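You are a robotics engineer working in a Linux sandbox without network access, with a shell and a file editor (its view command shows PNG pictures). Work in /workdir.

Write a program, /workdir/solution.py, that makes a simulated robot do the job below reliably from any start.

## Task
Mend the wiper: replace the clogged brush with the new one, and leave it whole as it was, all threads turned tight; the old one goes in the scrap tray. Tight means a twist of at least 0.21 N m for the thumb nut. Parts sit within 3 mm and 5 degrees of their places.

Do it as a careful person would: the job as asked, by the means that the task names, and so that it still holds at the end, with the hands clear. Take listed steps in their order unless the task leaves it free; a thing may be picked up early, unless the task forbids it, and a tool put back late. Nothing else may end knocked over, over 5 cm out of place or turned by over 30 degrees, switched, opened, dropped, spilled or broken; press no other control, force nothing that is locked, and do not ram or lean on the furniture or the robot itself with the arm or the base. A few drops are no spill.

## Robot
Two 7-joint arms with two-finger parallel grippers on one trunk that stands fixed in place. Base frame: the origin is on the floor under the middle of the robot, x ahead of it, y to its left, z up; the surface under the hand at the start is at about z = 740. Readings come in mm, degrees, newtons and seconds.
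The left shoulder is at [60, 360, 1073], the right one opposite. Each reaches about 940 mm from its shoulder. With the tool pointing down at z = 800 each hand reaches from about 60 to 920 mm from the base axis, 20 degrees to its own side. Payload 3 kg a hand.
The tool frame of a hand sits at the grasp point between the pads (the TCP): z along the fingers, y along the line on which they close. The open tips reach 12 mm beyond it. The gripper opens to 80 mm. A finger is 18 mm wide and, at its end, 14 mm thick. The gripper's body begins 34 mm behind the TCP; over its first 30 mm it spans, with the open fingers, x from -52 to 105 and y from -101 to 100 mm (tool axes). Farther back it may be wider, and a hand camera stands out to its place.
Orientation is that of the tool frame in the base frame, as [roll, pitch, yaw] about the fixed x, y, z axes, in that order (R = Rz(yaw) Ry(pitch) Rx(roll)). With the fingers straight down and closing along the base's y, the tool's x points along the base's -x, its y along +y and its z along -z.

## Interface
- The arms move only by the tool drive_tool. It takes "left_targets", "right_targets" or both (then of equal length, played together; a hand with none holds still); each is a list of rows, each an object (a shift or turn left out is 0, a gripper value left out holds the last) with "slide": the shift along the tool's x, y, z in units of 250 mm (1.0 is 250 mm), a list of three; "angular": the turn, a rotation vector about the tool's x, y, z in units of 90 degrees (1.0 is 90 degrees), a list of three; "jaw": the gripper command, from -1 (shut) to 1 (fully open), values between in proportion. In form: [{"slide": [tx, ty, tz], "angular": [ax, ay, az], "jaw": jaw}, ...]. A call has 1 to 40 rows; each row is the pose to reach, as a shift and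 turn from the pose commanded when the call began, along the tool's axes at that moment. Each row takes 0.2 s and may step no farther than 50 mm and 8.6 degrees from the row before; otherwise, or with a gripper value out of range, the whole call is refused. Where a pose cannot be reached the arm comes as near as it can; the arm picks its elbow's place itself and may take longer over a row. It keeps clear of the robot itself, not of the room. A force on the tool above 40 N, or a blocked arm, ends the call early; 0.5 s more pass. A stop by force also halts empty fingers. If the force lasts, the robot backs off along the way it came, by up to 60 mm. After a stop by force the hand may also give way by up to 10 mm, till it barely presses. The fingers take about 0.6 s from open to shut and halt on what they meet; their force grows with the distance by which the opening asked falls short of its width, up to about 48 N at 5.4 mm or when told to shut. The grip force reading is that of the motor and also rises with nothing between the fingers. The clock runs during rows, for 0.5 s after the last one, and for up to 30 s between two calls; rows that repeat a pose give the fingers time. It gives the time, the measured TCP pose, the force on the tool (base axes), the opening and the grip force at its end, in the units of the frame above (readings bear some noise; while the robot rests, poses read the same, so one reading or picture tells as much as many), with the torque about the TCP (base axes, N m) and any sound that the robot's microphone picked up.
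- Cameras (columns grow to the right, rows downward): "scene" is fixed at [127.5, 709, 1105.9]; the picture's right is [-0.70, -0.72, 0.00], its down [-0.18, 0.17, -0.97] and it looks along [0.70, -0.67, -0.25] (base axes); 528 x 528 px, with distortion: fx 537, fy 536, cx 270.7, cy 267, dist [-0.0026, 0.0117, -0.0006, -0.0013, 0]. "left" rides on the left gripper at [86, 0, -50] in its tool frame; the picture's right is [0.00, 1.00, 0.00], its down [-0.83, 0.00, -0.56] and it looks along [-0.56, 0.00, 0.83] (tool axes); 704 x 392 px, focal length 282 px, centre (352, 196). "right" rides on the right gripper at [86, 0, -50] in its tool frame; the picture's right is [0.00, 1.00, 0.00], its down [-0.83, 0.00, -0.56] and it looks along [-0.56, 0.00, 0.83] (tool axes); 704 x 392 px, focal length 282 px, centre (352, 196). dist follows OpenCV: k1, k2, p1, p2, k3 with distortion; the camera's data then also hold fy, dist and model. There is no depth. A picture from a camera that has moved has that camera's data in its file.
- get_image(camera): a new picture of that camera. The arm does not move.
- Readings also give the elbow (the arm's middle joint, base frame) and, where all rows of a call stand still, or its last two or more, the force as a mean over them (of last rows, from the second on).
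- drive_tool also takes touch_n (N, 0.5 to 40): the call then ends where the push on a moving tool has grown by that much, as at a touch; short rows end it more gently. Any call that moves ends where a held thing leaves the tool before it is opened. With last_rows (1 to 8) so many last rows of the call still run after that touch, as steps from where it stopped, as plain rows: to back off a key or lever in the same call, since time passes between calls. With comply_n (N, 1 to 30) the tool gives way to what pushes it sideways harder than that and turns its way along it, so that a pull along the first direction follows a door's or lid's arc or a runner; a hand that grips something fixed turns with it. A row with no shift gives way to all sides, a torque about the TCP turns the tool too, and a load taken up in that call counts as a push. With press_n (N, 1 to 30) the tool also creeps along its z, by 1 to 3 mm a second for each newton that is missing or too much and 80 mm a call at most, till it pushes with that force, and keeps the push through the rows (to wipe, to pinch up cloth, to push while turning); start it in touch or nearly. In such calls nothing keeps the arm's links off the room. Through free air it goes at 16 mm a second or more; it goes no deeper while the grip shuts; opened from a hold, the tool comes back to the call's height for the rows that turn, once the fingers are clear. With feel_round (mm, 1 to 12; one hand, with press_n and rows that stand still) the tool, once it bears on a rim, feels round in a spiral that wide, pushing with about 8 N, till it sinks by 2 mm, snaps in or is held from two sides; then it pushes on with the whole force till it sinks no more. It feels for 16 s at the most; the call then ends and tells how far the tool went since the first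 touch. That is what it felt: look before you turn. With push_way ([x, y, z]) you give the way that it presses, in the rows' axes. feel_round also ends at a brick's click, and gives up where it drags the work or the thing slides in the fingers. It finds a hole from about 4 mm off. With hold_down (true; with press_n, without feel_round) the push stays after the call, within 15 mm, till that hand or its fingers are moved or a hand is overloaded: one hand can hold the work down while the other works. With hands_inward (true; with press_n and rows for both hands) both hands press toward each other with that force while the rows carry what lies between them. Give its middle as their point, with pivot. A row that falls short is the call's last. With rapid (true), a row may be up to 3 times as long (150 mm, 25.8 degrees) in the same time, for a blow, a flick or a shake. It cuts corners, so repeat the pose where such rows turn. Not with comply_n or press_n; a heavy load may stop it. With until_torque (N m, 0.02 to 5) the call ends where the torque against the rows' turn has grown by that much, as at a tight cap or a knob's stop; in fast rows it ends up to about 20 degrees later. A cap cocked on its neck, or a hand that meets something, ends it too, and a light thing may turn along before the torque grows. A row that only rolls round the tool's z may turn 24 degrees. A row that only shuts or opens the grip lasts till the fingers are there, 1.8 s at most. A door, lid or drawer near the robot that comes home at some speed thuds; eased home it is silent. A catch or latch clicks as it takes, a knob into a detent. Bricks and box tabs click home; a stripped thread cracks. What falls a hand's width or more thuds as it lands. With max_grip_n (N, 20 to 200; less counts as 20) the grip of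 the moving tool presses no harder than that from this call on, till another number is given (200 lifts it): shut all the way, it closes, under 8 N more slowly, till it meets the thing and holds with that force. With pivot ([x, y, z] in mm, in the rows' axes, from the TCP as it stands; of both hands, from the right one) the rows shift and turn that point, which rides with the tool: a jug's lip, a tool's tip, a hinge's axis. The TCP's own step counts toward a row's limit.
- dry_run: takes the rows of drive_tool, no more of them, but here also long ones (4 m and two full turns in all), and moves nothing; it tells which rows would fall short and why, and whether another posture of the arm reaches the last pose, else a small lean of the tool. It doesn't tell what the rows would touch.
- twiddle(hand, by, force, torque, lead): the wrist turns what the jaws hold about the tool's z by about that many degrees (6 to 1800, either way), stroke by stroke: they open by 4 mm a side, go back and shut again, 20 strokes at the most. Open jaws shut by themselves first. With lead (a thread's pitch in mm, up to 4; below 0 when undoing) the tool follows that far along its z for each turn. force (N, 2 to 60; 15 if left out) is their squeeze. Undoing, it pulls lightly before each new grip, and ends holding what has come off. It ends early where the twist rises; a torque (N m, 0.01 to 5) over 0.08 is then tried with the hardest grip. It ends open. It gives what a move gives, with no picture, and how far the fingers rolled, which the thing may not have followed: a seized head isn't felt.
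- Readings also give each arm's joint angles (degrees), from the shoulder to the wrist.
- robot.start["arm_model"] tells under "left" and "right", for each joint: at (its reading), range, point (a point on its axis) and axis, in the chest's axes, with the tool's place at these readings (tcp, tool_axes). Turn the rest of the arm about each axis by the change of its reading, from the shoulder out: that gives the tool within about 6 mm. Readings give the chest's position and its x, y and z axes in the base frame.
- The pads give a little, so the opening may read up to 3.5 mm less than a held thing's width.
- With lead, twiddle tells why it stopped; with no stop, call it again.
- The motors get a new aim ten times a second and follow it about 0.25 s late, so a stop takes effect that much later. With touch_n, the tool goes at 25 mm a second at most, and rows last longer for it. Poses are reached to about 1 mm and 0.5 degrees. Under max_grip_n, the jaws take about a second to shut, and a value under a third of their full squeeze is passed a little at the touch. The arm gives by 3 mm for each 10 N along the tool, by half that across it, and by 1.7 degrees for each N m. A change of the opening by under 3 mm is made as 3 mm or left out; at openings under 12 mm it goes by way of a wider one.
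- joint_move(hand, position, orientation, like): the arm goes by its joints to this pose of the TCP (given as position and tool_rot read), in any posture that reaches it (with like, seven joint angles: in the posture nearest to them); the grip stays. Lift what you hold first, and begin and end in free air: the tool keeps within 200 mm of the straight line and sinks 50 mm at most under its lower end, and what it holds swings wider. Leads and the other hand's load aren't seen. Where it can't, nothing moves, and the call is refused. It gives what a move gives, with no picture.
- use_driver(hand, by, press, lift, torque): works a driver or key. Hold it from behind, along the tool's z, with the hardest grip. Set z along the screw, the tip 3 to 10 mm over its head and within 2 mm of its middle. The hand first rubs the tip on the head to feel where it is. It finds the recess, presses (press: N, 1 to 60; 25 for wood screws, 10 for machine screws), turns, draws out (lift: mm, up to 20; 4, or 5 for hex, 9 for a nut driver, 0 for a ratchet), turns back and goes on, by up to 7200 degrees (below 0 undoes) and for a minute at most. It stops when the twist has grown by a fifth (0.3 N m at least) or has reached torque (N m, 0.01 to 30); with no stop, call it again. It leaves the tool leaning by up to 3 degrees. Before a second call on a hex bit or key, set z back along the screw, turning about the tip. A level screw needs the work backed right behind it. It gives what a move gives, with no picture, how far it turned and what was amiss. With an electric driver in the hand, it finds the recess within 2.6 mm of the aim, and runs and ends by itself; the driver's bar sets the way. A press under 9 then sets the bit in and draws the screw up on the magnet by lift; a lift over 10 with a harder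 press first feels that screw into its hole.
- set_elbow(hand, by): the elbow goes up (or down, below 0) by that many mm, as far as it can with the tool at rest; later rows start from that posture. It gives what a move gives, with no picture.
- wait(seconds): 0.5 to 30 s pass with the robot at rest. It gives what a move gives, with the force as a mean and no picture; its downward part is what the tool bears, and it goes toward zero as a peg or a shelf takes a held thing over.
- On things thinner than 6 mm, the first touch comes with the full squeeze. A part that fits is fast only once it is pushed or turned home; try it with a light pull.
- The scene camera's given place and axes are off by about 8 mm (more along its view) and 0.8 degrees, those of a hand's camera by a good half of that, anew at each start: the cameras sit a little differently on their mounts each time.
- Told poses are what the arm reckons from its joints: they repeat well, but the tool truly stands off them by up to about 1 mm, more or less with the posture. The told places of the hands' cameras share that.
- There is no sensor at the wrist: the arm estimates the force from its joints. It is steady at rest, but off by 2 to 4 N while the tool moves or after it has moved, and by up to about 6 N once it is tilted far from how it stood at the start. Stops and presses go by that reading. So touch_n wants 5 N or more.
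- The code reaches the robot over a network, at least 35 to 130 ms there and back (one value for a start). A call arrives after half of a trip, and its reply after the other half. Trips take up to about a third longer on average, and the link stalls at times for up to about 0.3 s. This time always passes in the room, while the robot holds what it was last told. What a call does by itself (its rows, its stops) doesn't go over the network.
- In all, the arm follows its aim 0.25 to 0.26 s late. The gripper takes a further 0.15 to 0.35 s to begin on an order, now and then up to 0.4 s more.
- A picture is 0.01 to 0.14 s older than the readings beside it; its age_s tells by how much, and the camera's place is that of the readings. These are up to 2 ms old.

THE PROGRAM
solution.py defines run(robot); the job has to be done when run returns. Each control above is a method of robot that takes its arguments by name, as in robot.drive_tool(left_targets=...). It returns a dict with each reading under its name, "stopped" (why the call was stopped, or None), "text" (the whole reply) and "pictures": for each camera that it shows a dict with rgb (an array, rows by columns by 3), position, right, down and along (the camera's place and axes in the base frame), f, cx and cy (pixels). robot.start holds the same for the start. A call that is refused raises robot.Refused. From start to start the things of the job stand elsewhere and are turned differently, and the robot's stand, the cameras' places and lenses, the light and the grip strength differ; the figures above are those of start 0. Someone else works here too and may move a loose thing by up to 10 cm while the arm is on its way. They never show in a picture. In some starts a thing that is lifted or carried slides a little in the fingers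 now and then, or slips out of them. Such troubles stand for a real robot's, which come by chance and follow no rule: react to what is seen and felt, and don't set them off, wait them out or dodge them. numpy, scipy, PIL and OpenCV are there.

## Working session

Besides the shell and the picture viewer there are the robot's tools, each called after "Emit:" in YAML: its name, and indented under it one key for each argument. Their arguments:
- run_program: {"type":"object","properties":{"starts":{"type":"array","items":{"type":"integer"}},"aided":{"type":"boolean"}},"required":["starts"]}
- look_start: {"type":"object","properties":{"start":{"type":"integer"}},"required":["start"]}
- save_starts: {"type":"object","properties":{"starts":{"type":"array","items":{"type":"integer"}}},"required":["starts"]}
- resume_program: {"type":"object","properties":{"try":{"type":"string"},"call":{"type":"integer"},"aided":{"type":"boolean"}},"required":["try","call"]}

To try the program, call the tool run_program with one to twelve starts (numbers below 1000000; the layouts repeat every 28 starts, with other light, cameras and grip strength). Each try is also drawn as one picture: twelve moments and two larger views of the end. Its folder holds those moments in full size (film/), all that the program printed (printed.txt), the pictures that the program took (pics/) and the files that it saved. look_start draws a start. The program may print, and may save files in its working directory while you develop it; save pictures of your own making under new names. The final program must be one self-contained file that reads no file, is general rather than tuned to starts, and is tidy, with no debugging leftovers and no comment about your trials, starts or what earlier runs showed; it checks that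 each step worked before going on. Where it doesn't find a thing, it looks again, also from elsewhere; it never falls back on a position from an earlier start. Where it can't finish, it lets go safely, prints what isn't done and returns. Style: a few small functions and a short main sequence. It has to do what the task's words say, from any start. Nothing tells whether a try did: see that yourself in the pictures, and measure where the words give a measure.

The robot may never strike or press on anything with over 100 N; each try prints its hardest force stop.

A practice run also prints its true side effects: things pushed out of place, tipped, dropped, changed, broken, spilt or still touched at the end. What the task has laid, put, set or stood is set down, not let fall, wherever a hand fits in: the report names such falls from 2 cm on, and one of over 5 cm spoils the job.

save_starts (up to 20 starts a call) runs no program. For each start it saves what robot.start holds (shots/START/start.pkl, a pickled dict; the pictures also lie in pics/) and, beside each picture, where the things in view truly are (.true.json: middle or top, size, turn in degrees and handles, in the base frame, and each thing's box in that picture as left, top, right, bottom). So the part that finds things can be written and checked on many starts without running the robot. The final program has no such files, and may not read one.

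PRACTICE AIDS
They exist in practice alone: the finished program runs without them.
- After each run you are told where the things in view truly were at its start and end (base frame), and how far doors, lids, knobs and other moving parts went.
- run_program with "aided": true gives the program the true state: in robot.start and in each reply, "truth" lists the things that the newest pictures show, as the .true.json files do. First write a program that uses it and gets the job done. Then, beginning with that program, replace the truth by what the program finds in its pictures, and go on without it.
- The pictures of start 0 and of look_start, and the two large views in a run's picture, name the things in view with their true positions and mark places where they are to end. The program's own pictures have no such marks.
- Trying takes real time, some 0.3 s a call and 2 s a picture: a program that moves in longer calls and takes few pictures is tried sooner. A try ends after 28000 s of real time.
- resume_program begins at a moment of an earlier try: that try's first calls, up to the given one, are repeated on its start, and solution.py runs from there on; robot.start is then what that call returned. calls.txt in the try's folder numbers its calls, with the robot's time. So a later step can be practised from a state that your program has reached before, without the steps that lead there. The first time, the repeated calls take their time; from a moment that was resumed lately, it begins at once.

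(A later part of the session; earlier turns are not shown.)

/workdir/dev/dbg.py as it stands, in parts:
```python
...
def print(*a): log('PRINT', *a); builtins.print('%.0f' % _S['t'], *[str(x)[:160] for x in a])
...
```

View /workdir/dev/ends_038.png

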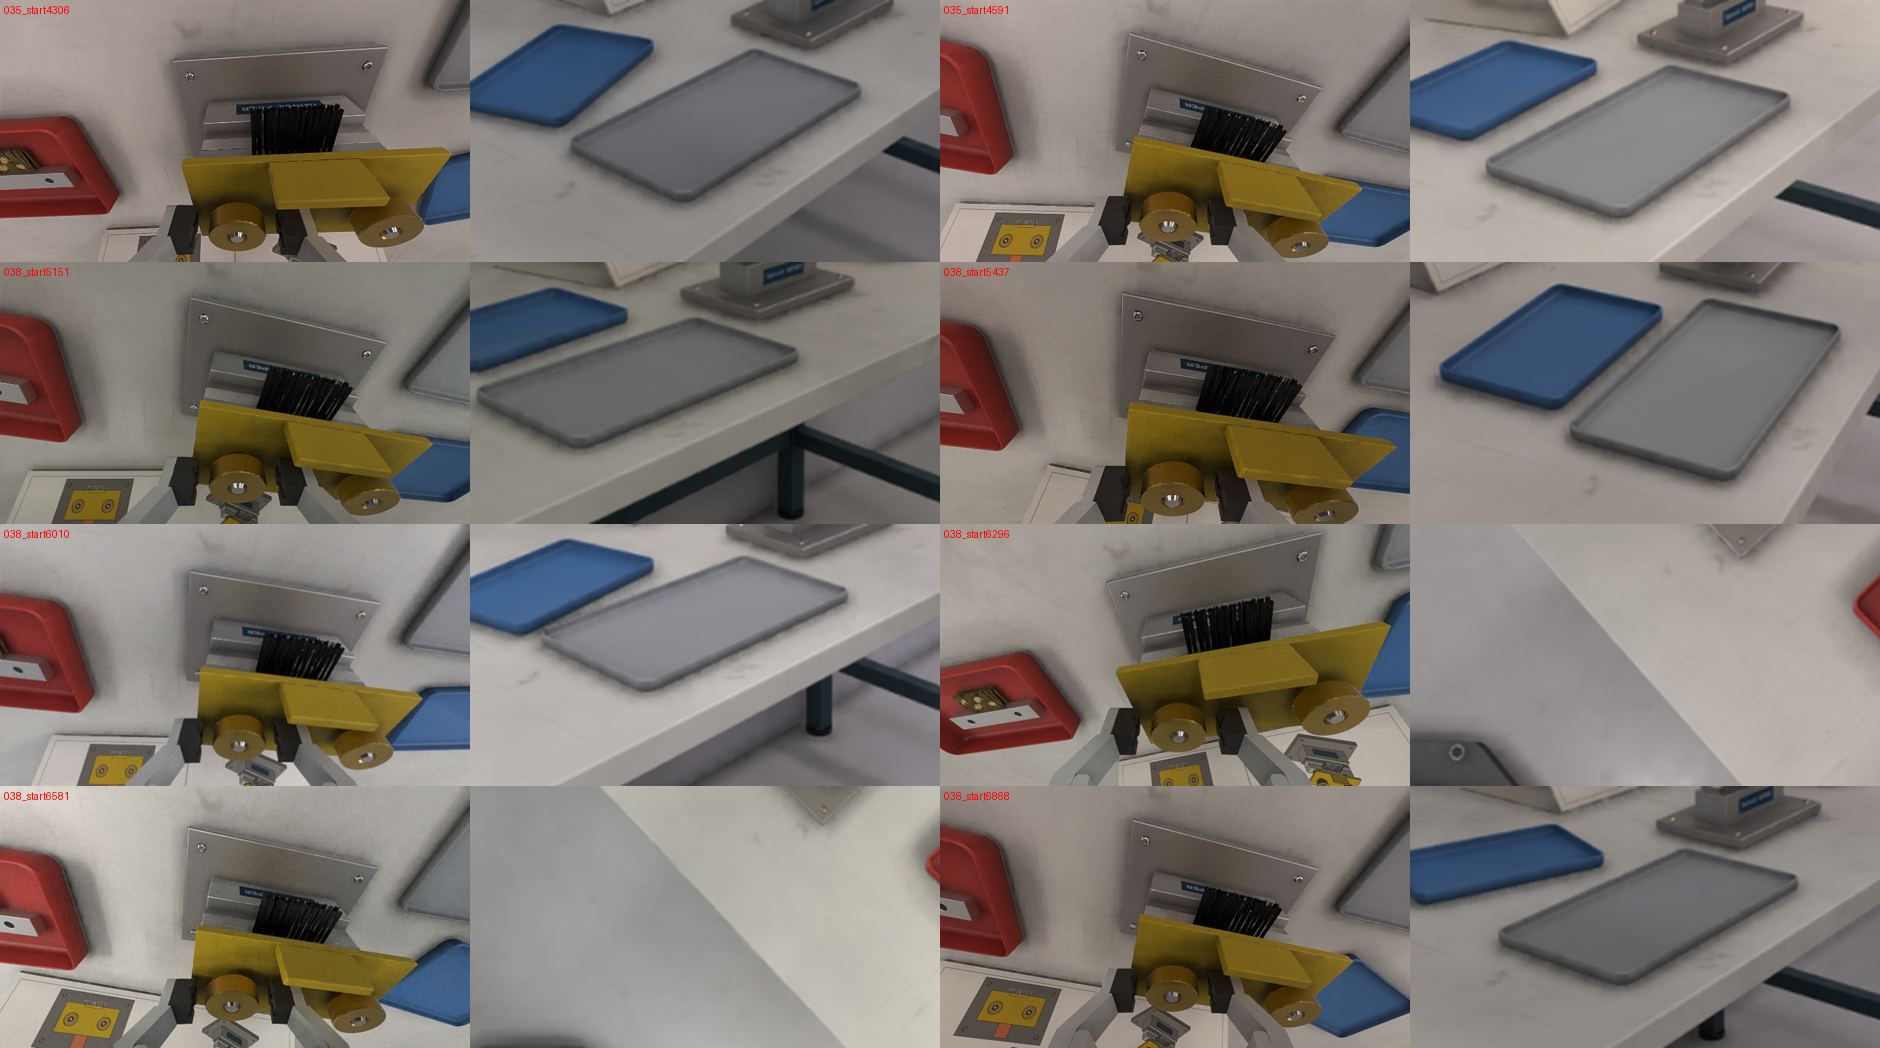

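View /workdir/runs/038_start6296/film.png

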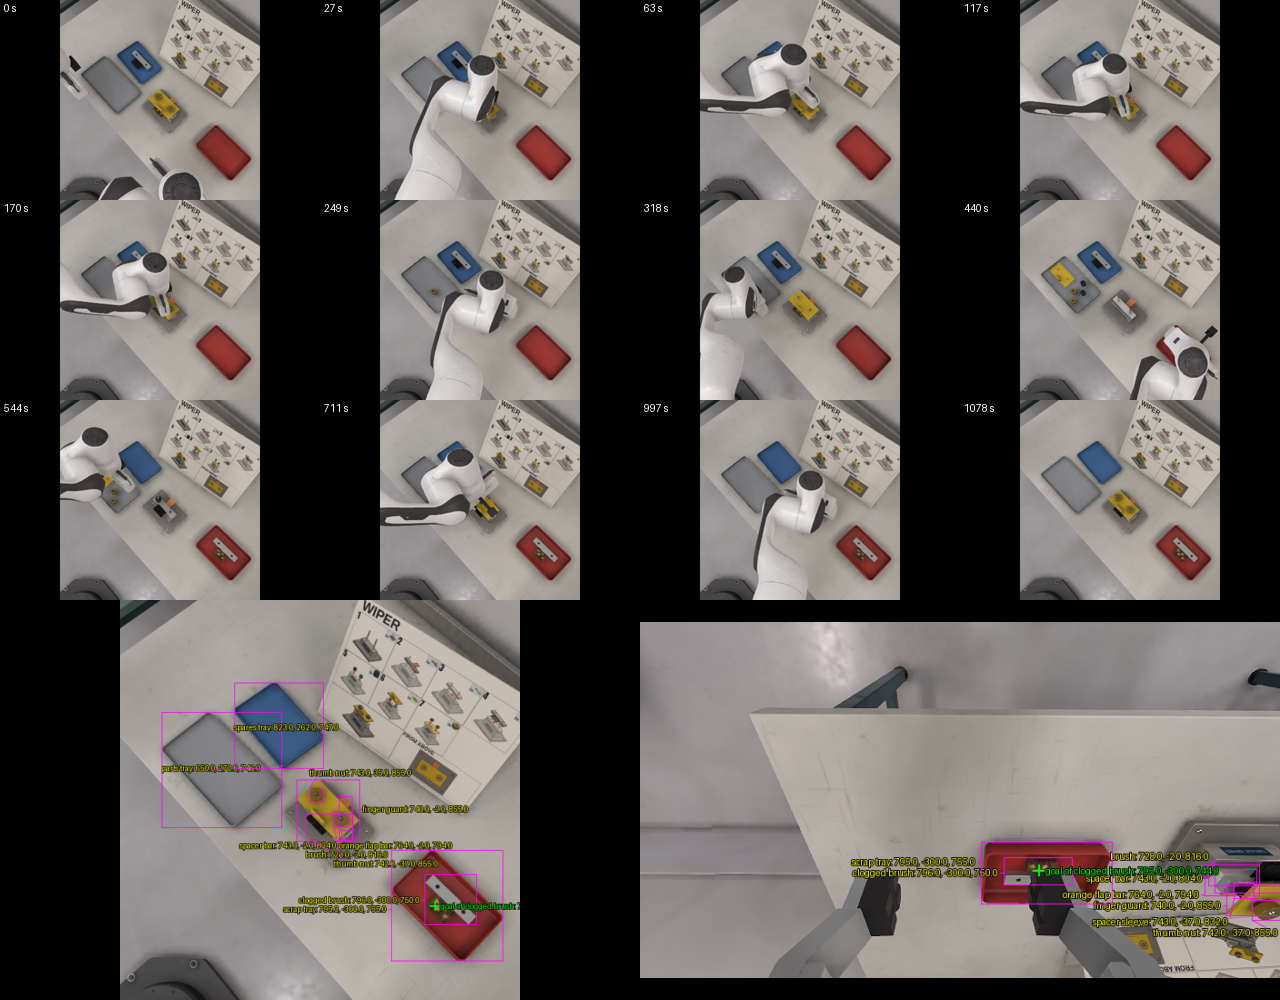

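View /workdir/runs/038_start6581/film.png

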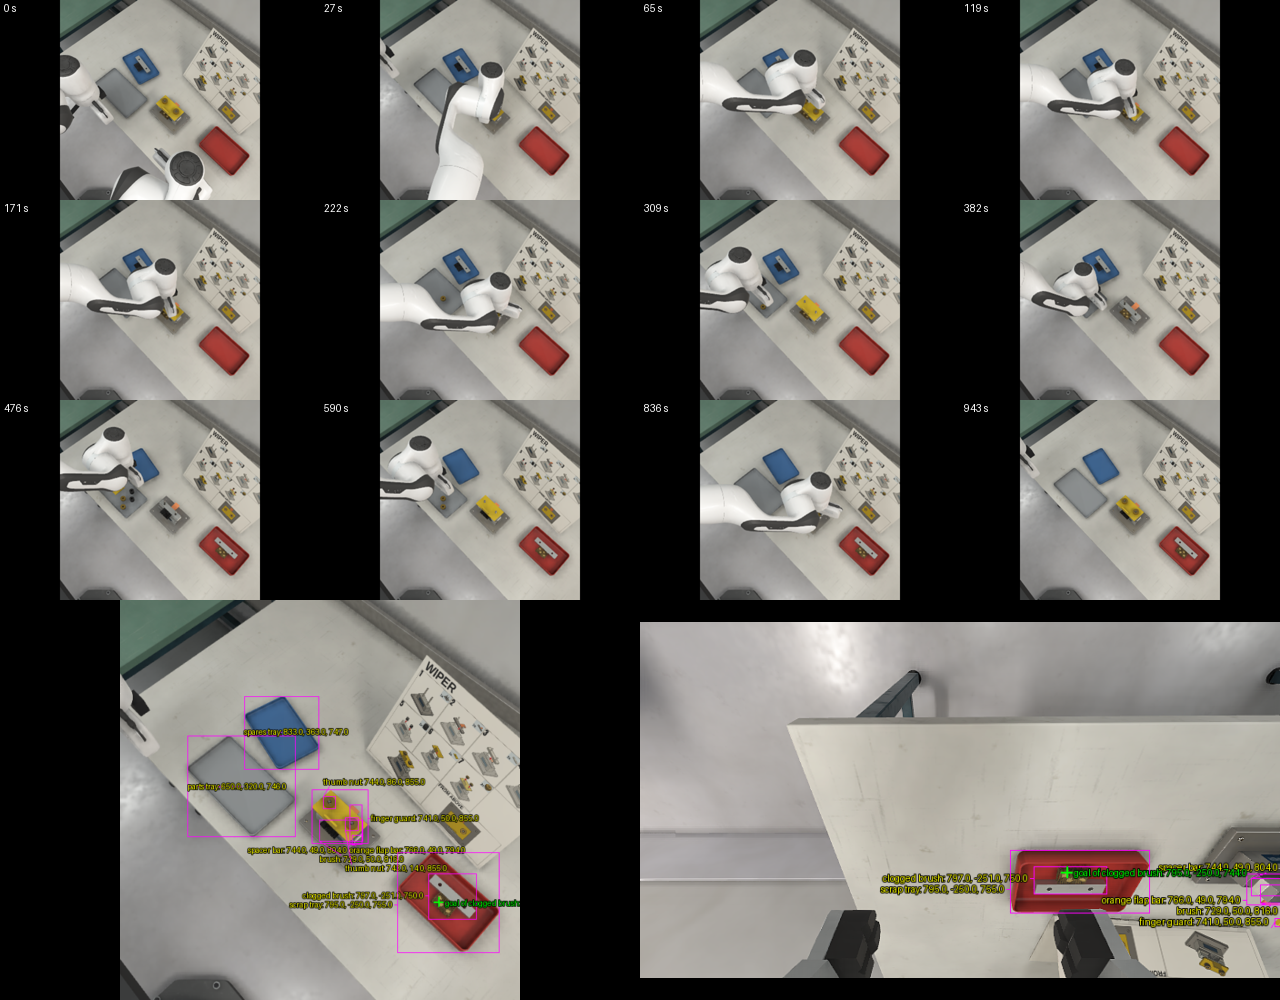

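```bash
cd /workdir && python - <<'EOF'
import glob
from PIL import Image, ImageDraw
W,H=352,196
M=Image.new('RGB',(W*5,H*6))
for j,r in enumerate(['038_start6296','038_start6581']):
    p=sorted(glob.glob(f'runs/{r}/pics/*.png'))
    n=len(p); print(n)
    sel=p[int(n*0.60):int(n*0.60)+15]
    for i,q in enumerate(sel):
        x,y=(i%5)*W,(j*3+i//5)*H
        M.paste(Image.open(q).convert('RGB').resize((W,H)),(x,y))
        ImageDraw.Draw(M).text((x+4,y+4),r[-4:]+' '+q.split('/')[-1],fill=(255,0,0))
M.save('dev/mid_038.png')
EOF
```

```text
125
113
```

View /workdir/dev/mid_038.png

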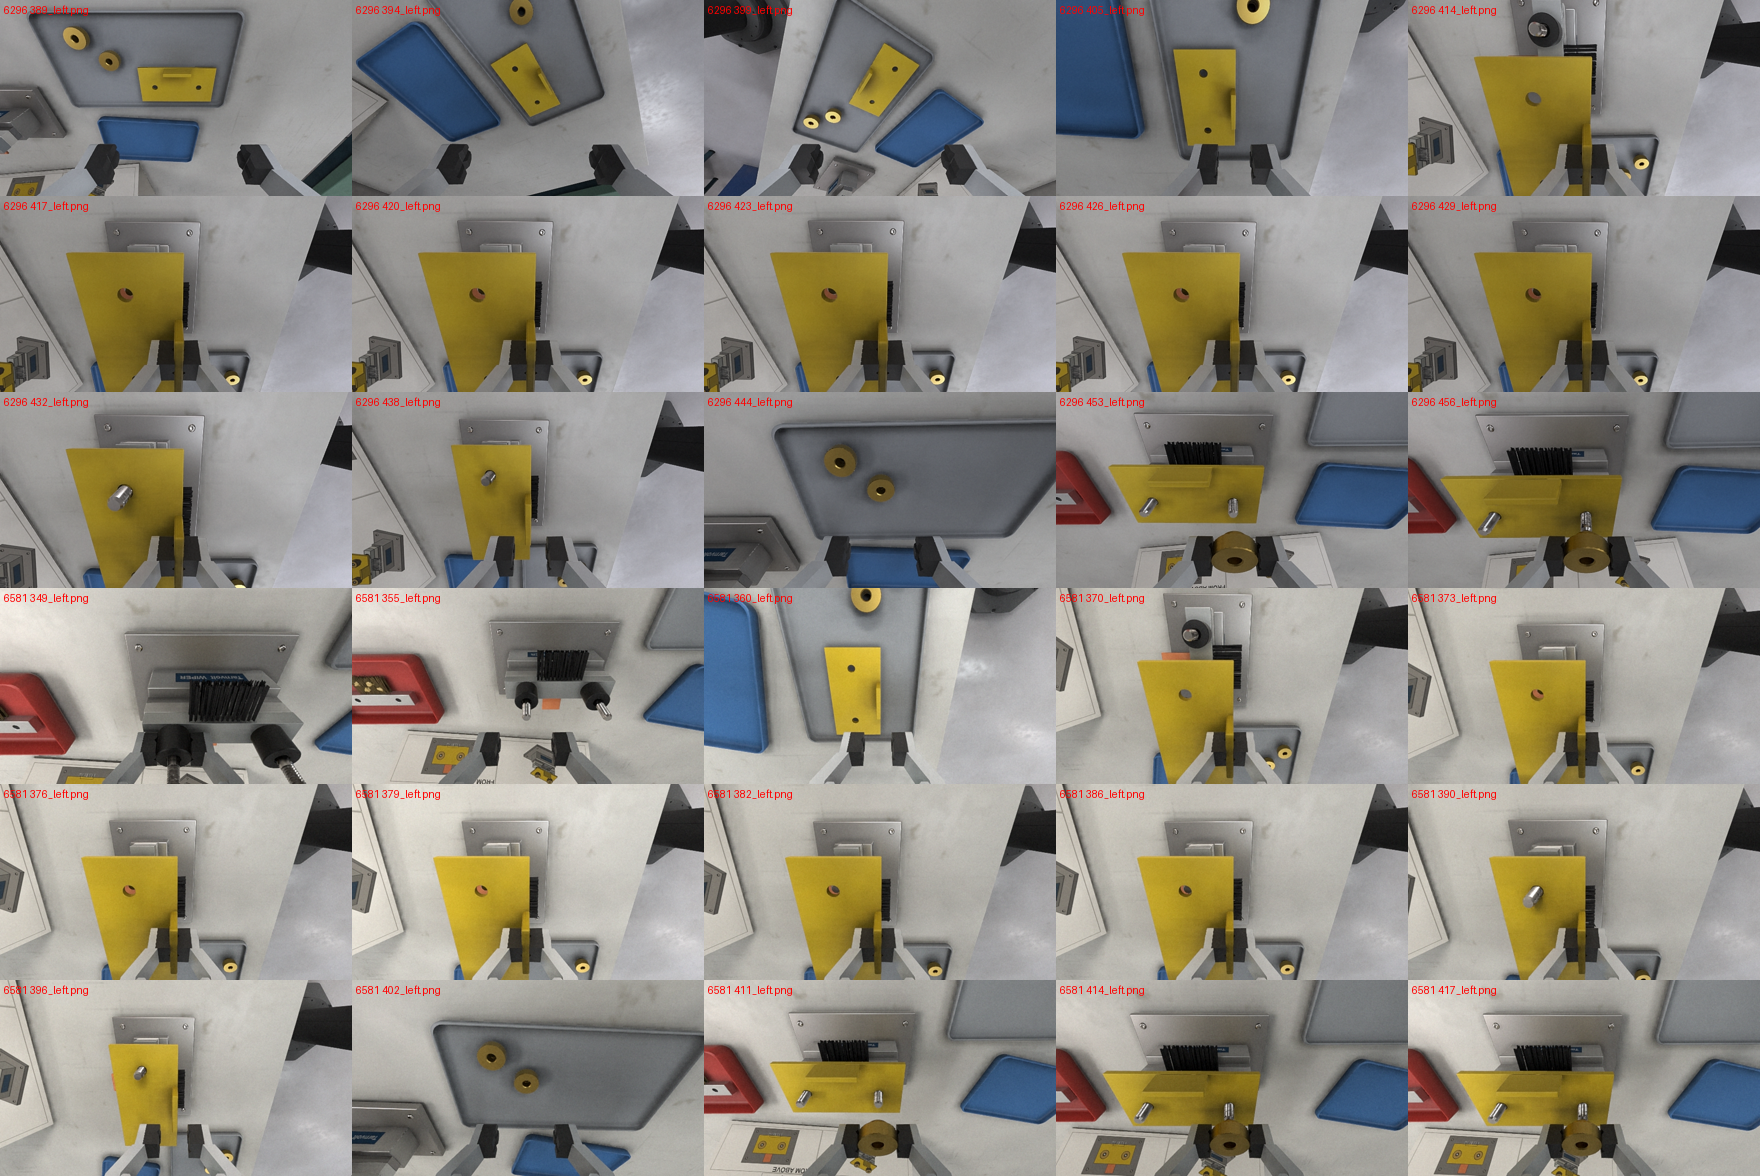

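```bash
cd /workdir && cmp solution.py dev/final_030.py && cmp solution.py runs/038_start6868/solution.py && echo "solution.py is the tested version"; grep -nE "open\(|pickle|truth|imwrite|\.save\(|TODO|debug" solution.py; grep -n "print(" solution.py; python -m py_compile solution.py
```

```text
solution.py is the tested version
961:                print(f"Trouble: {mishap}.")
990:                print(f"Trouble while taking the hand clear: {mishap}.")
999:        print("The wiper is mended.")
1001:        print(f"Stopped: {mishap}. Not done: " + "; ".join(name for name, _ in steps[done:]) + ".")
```

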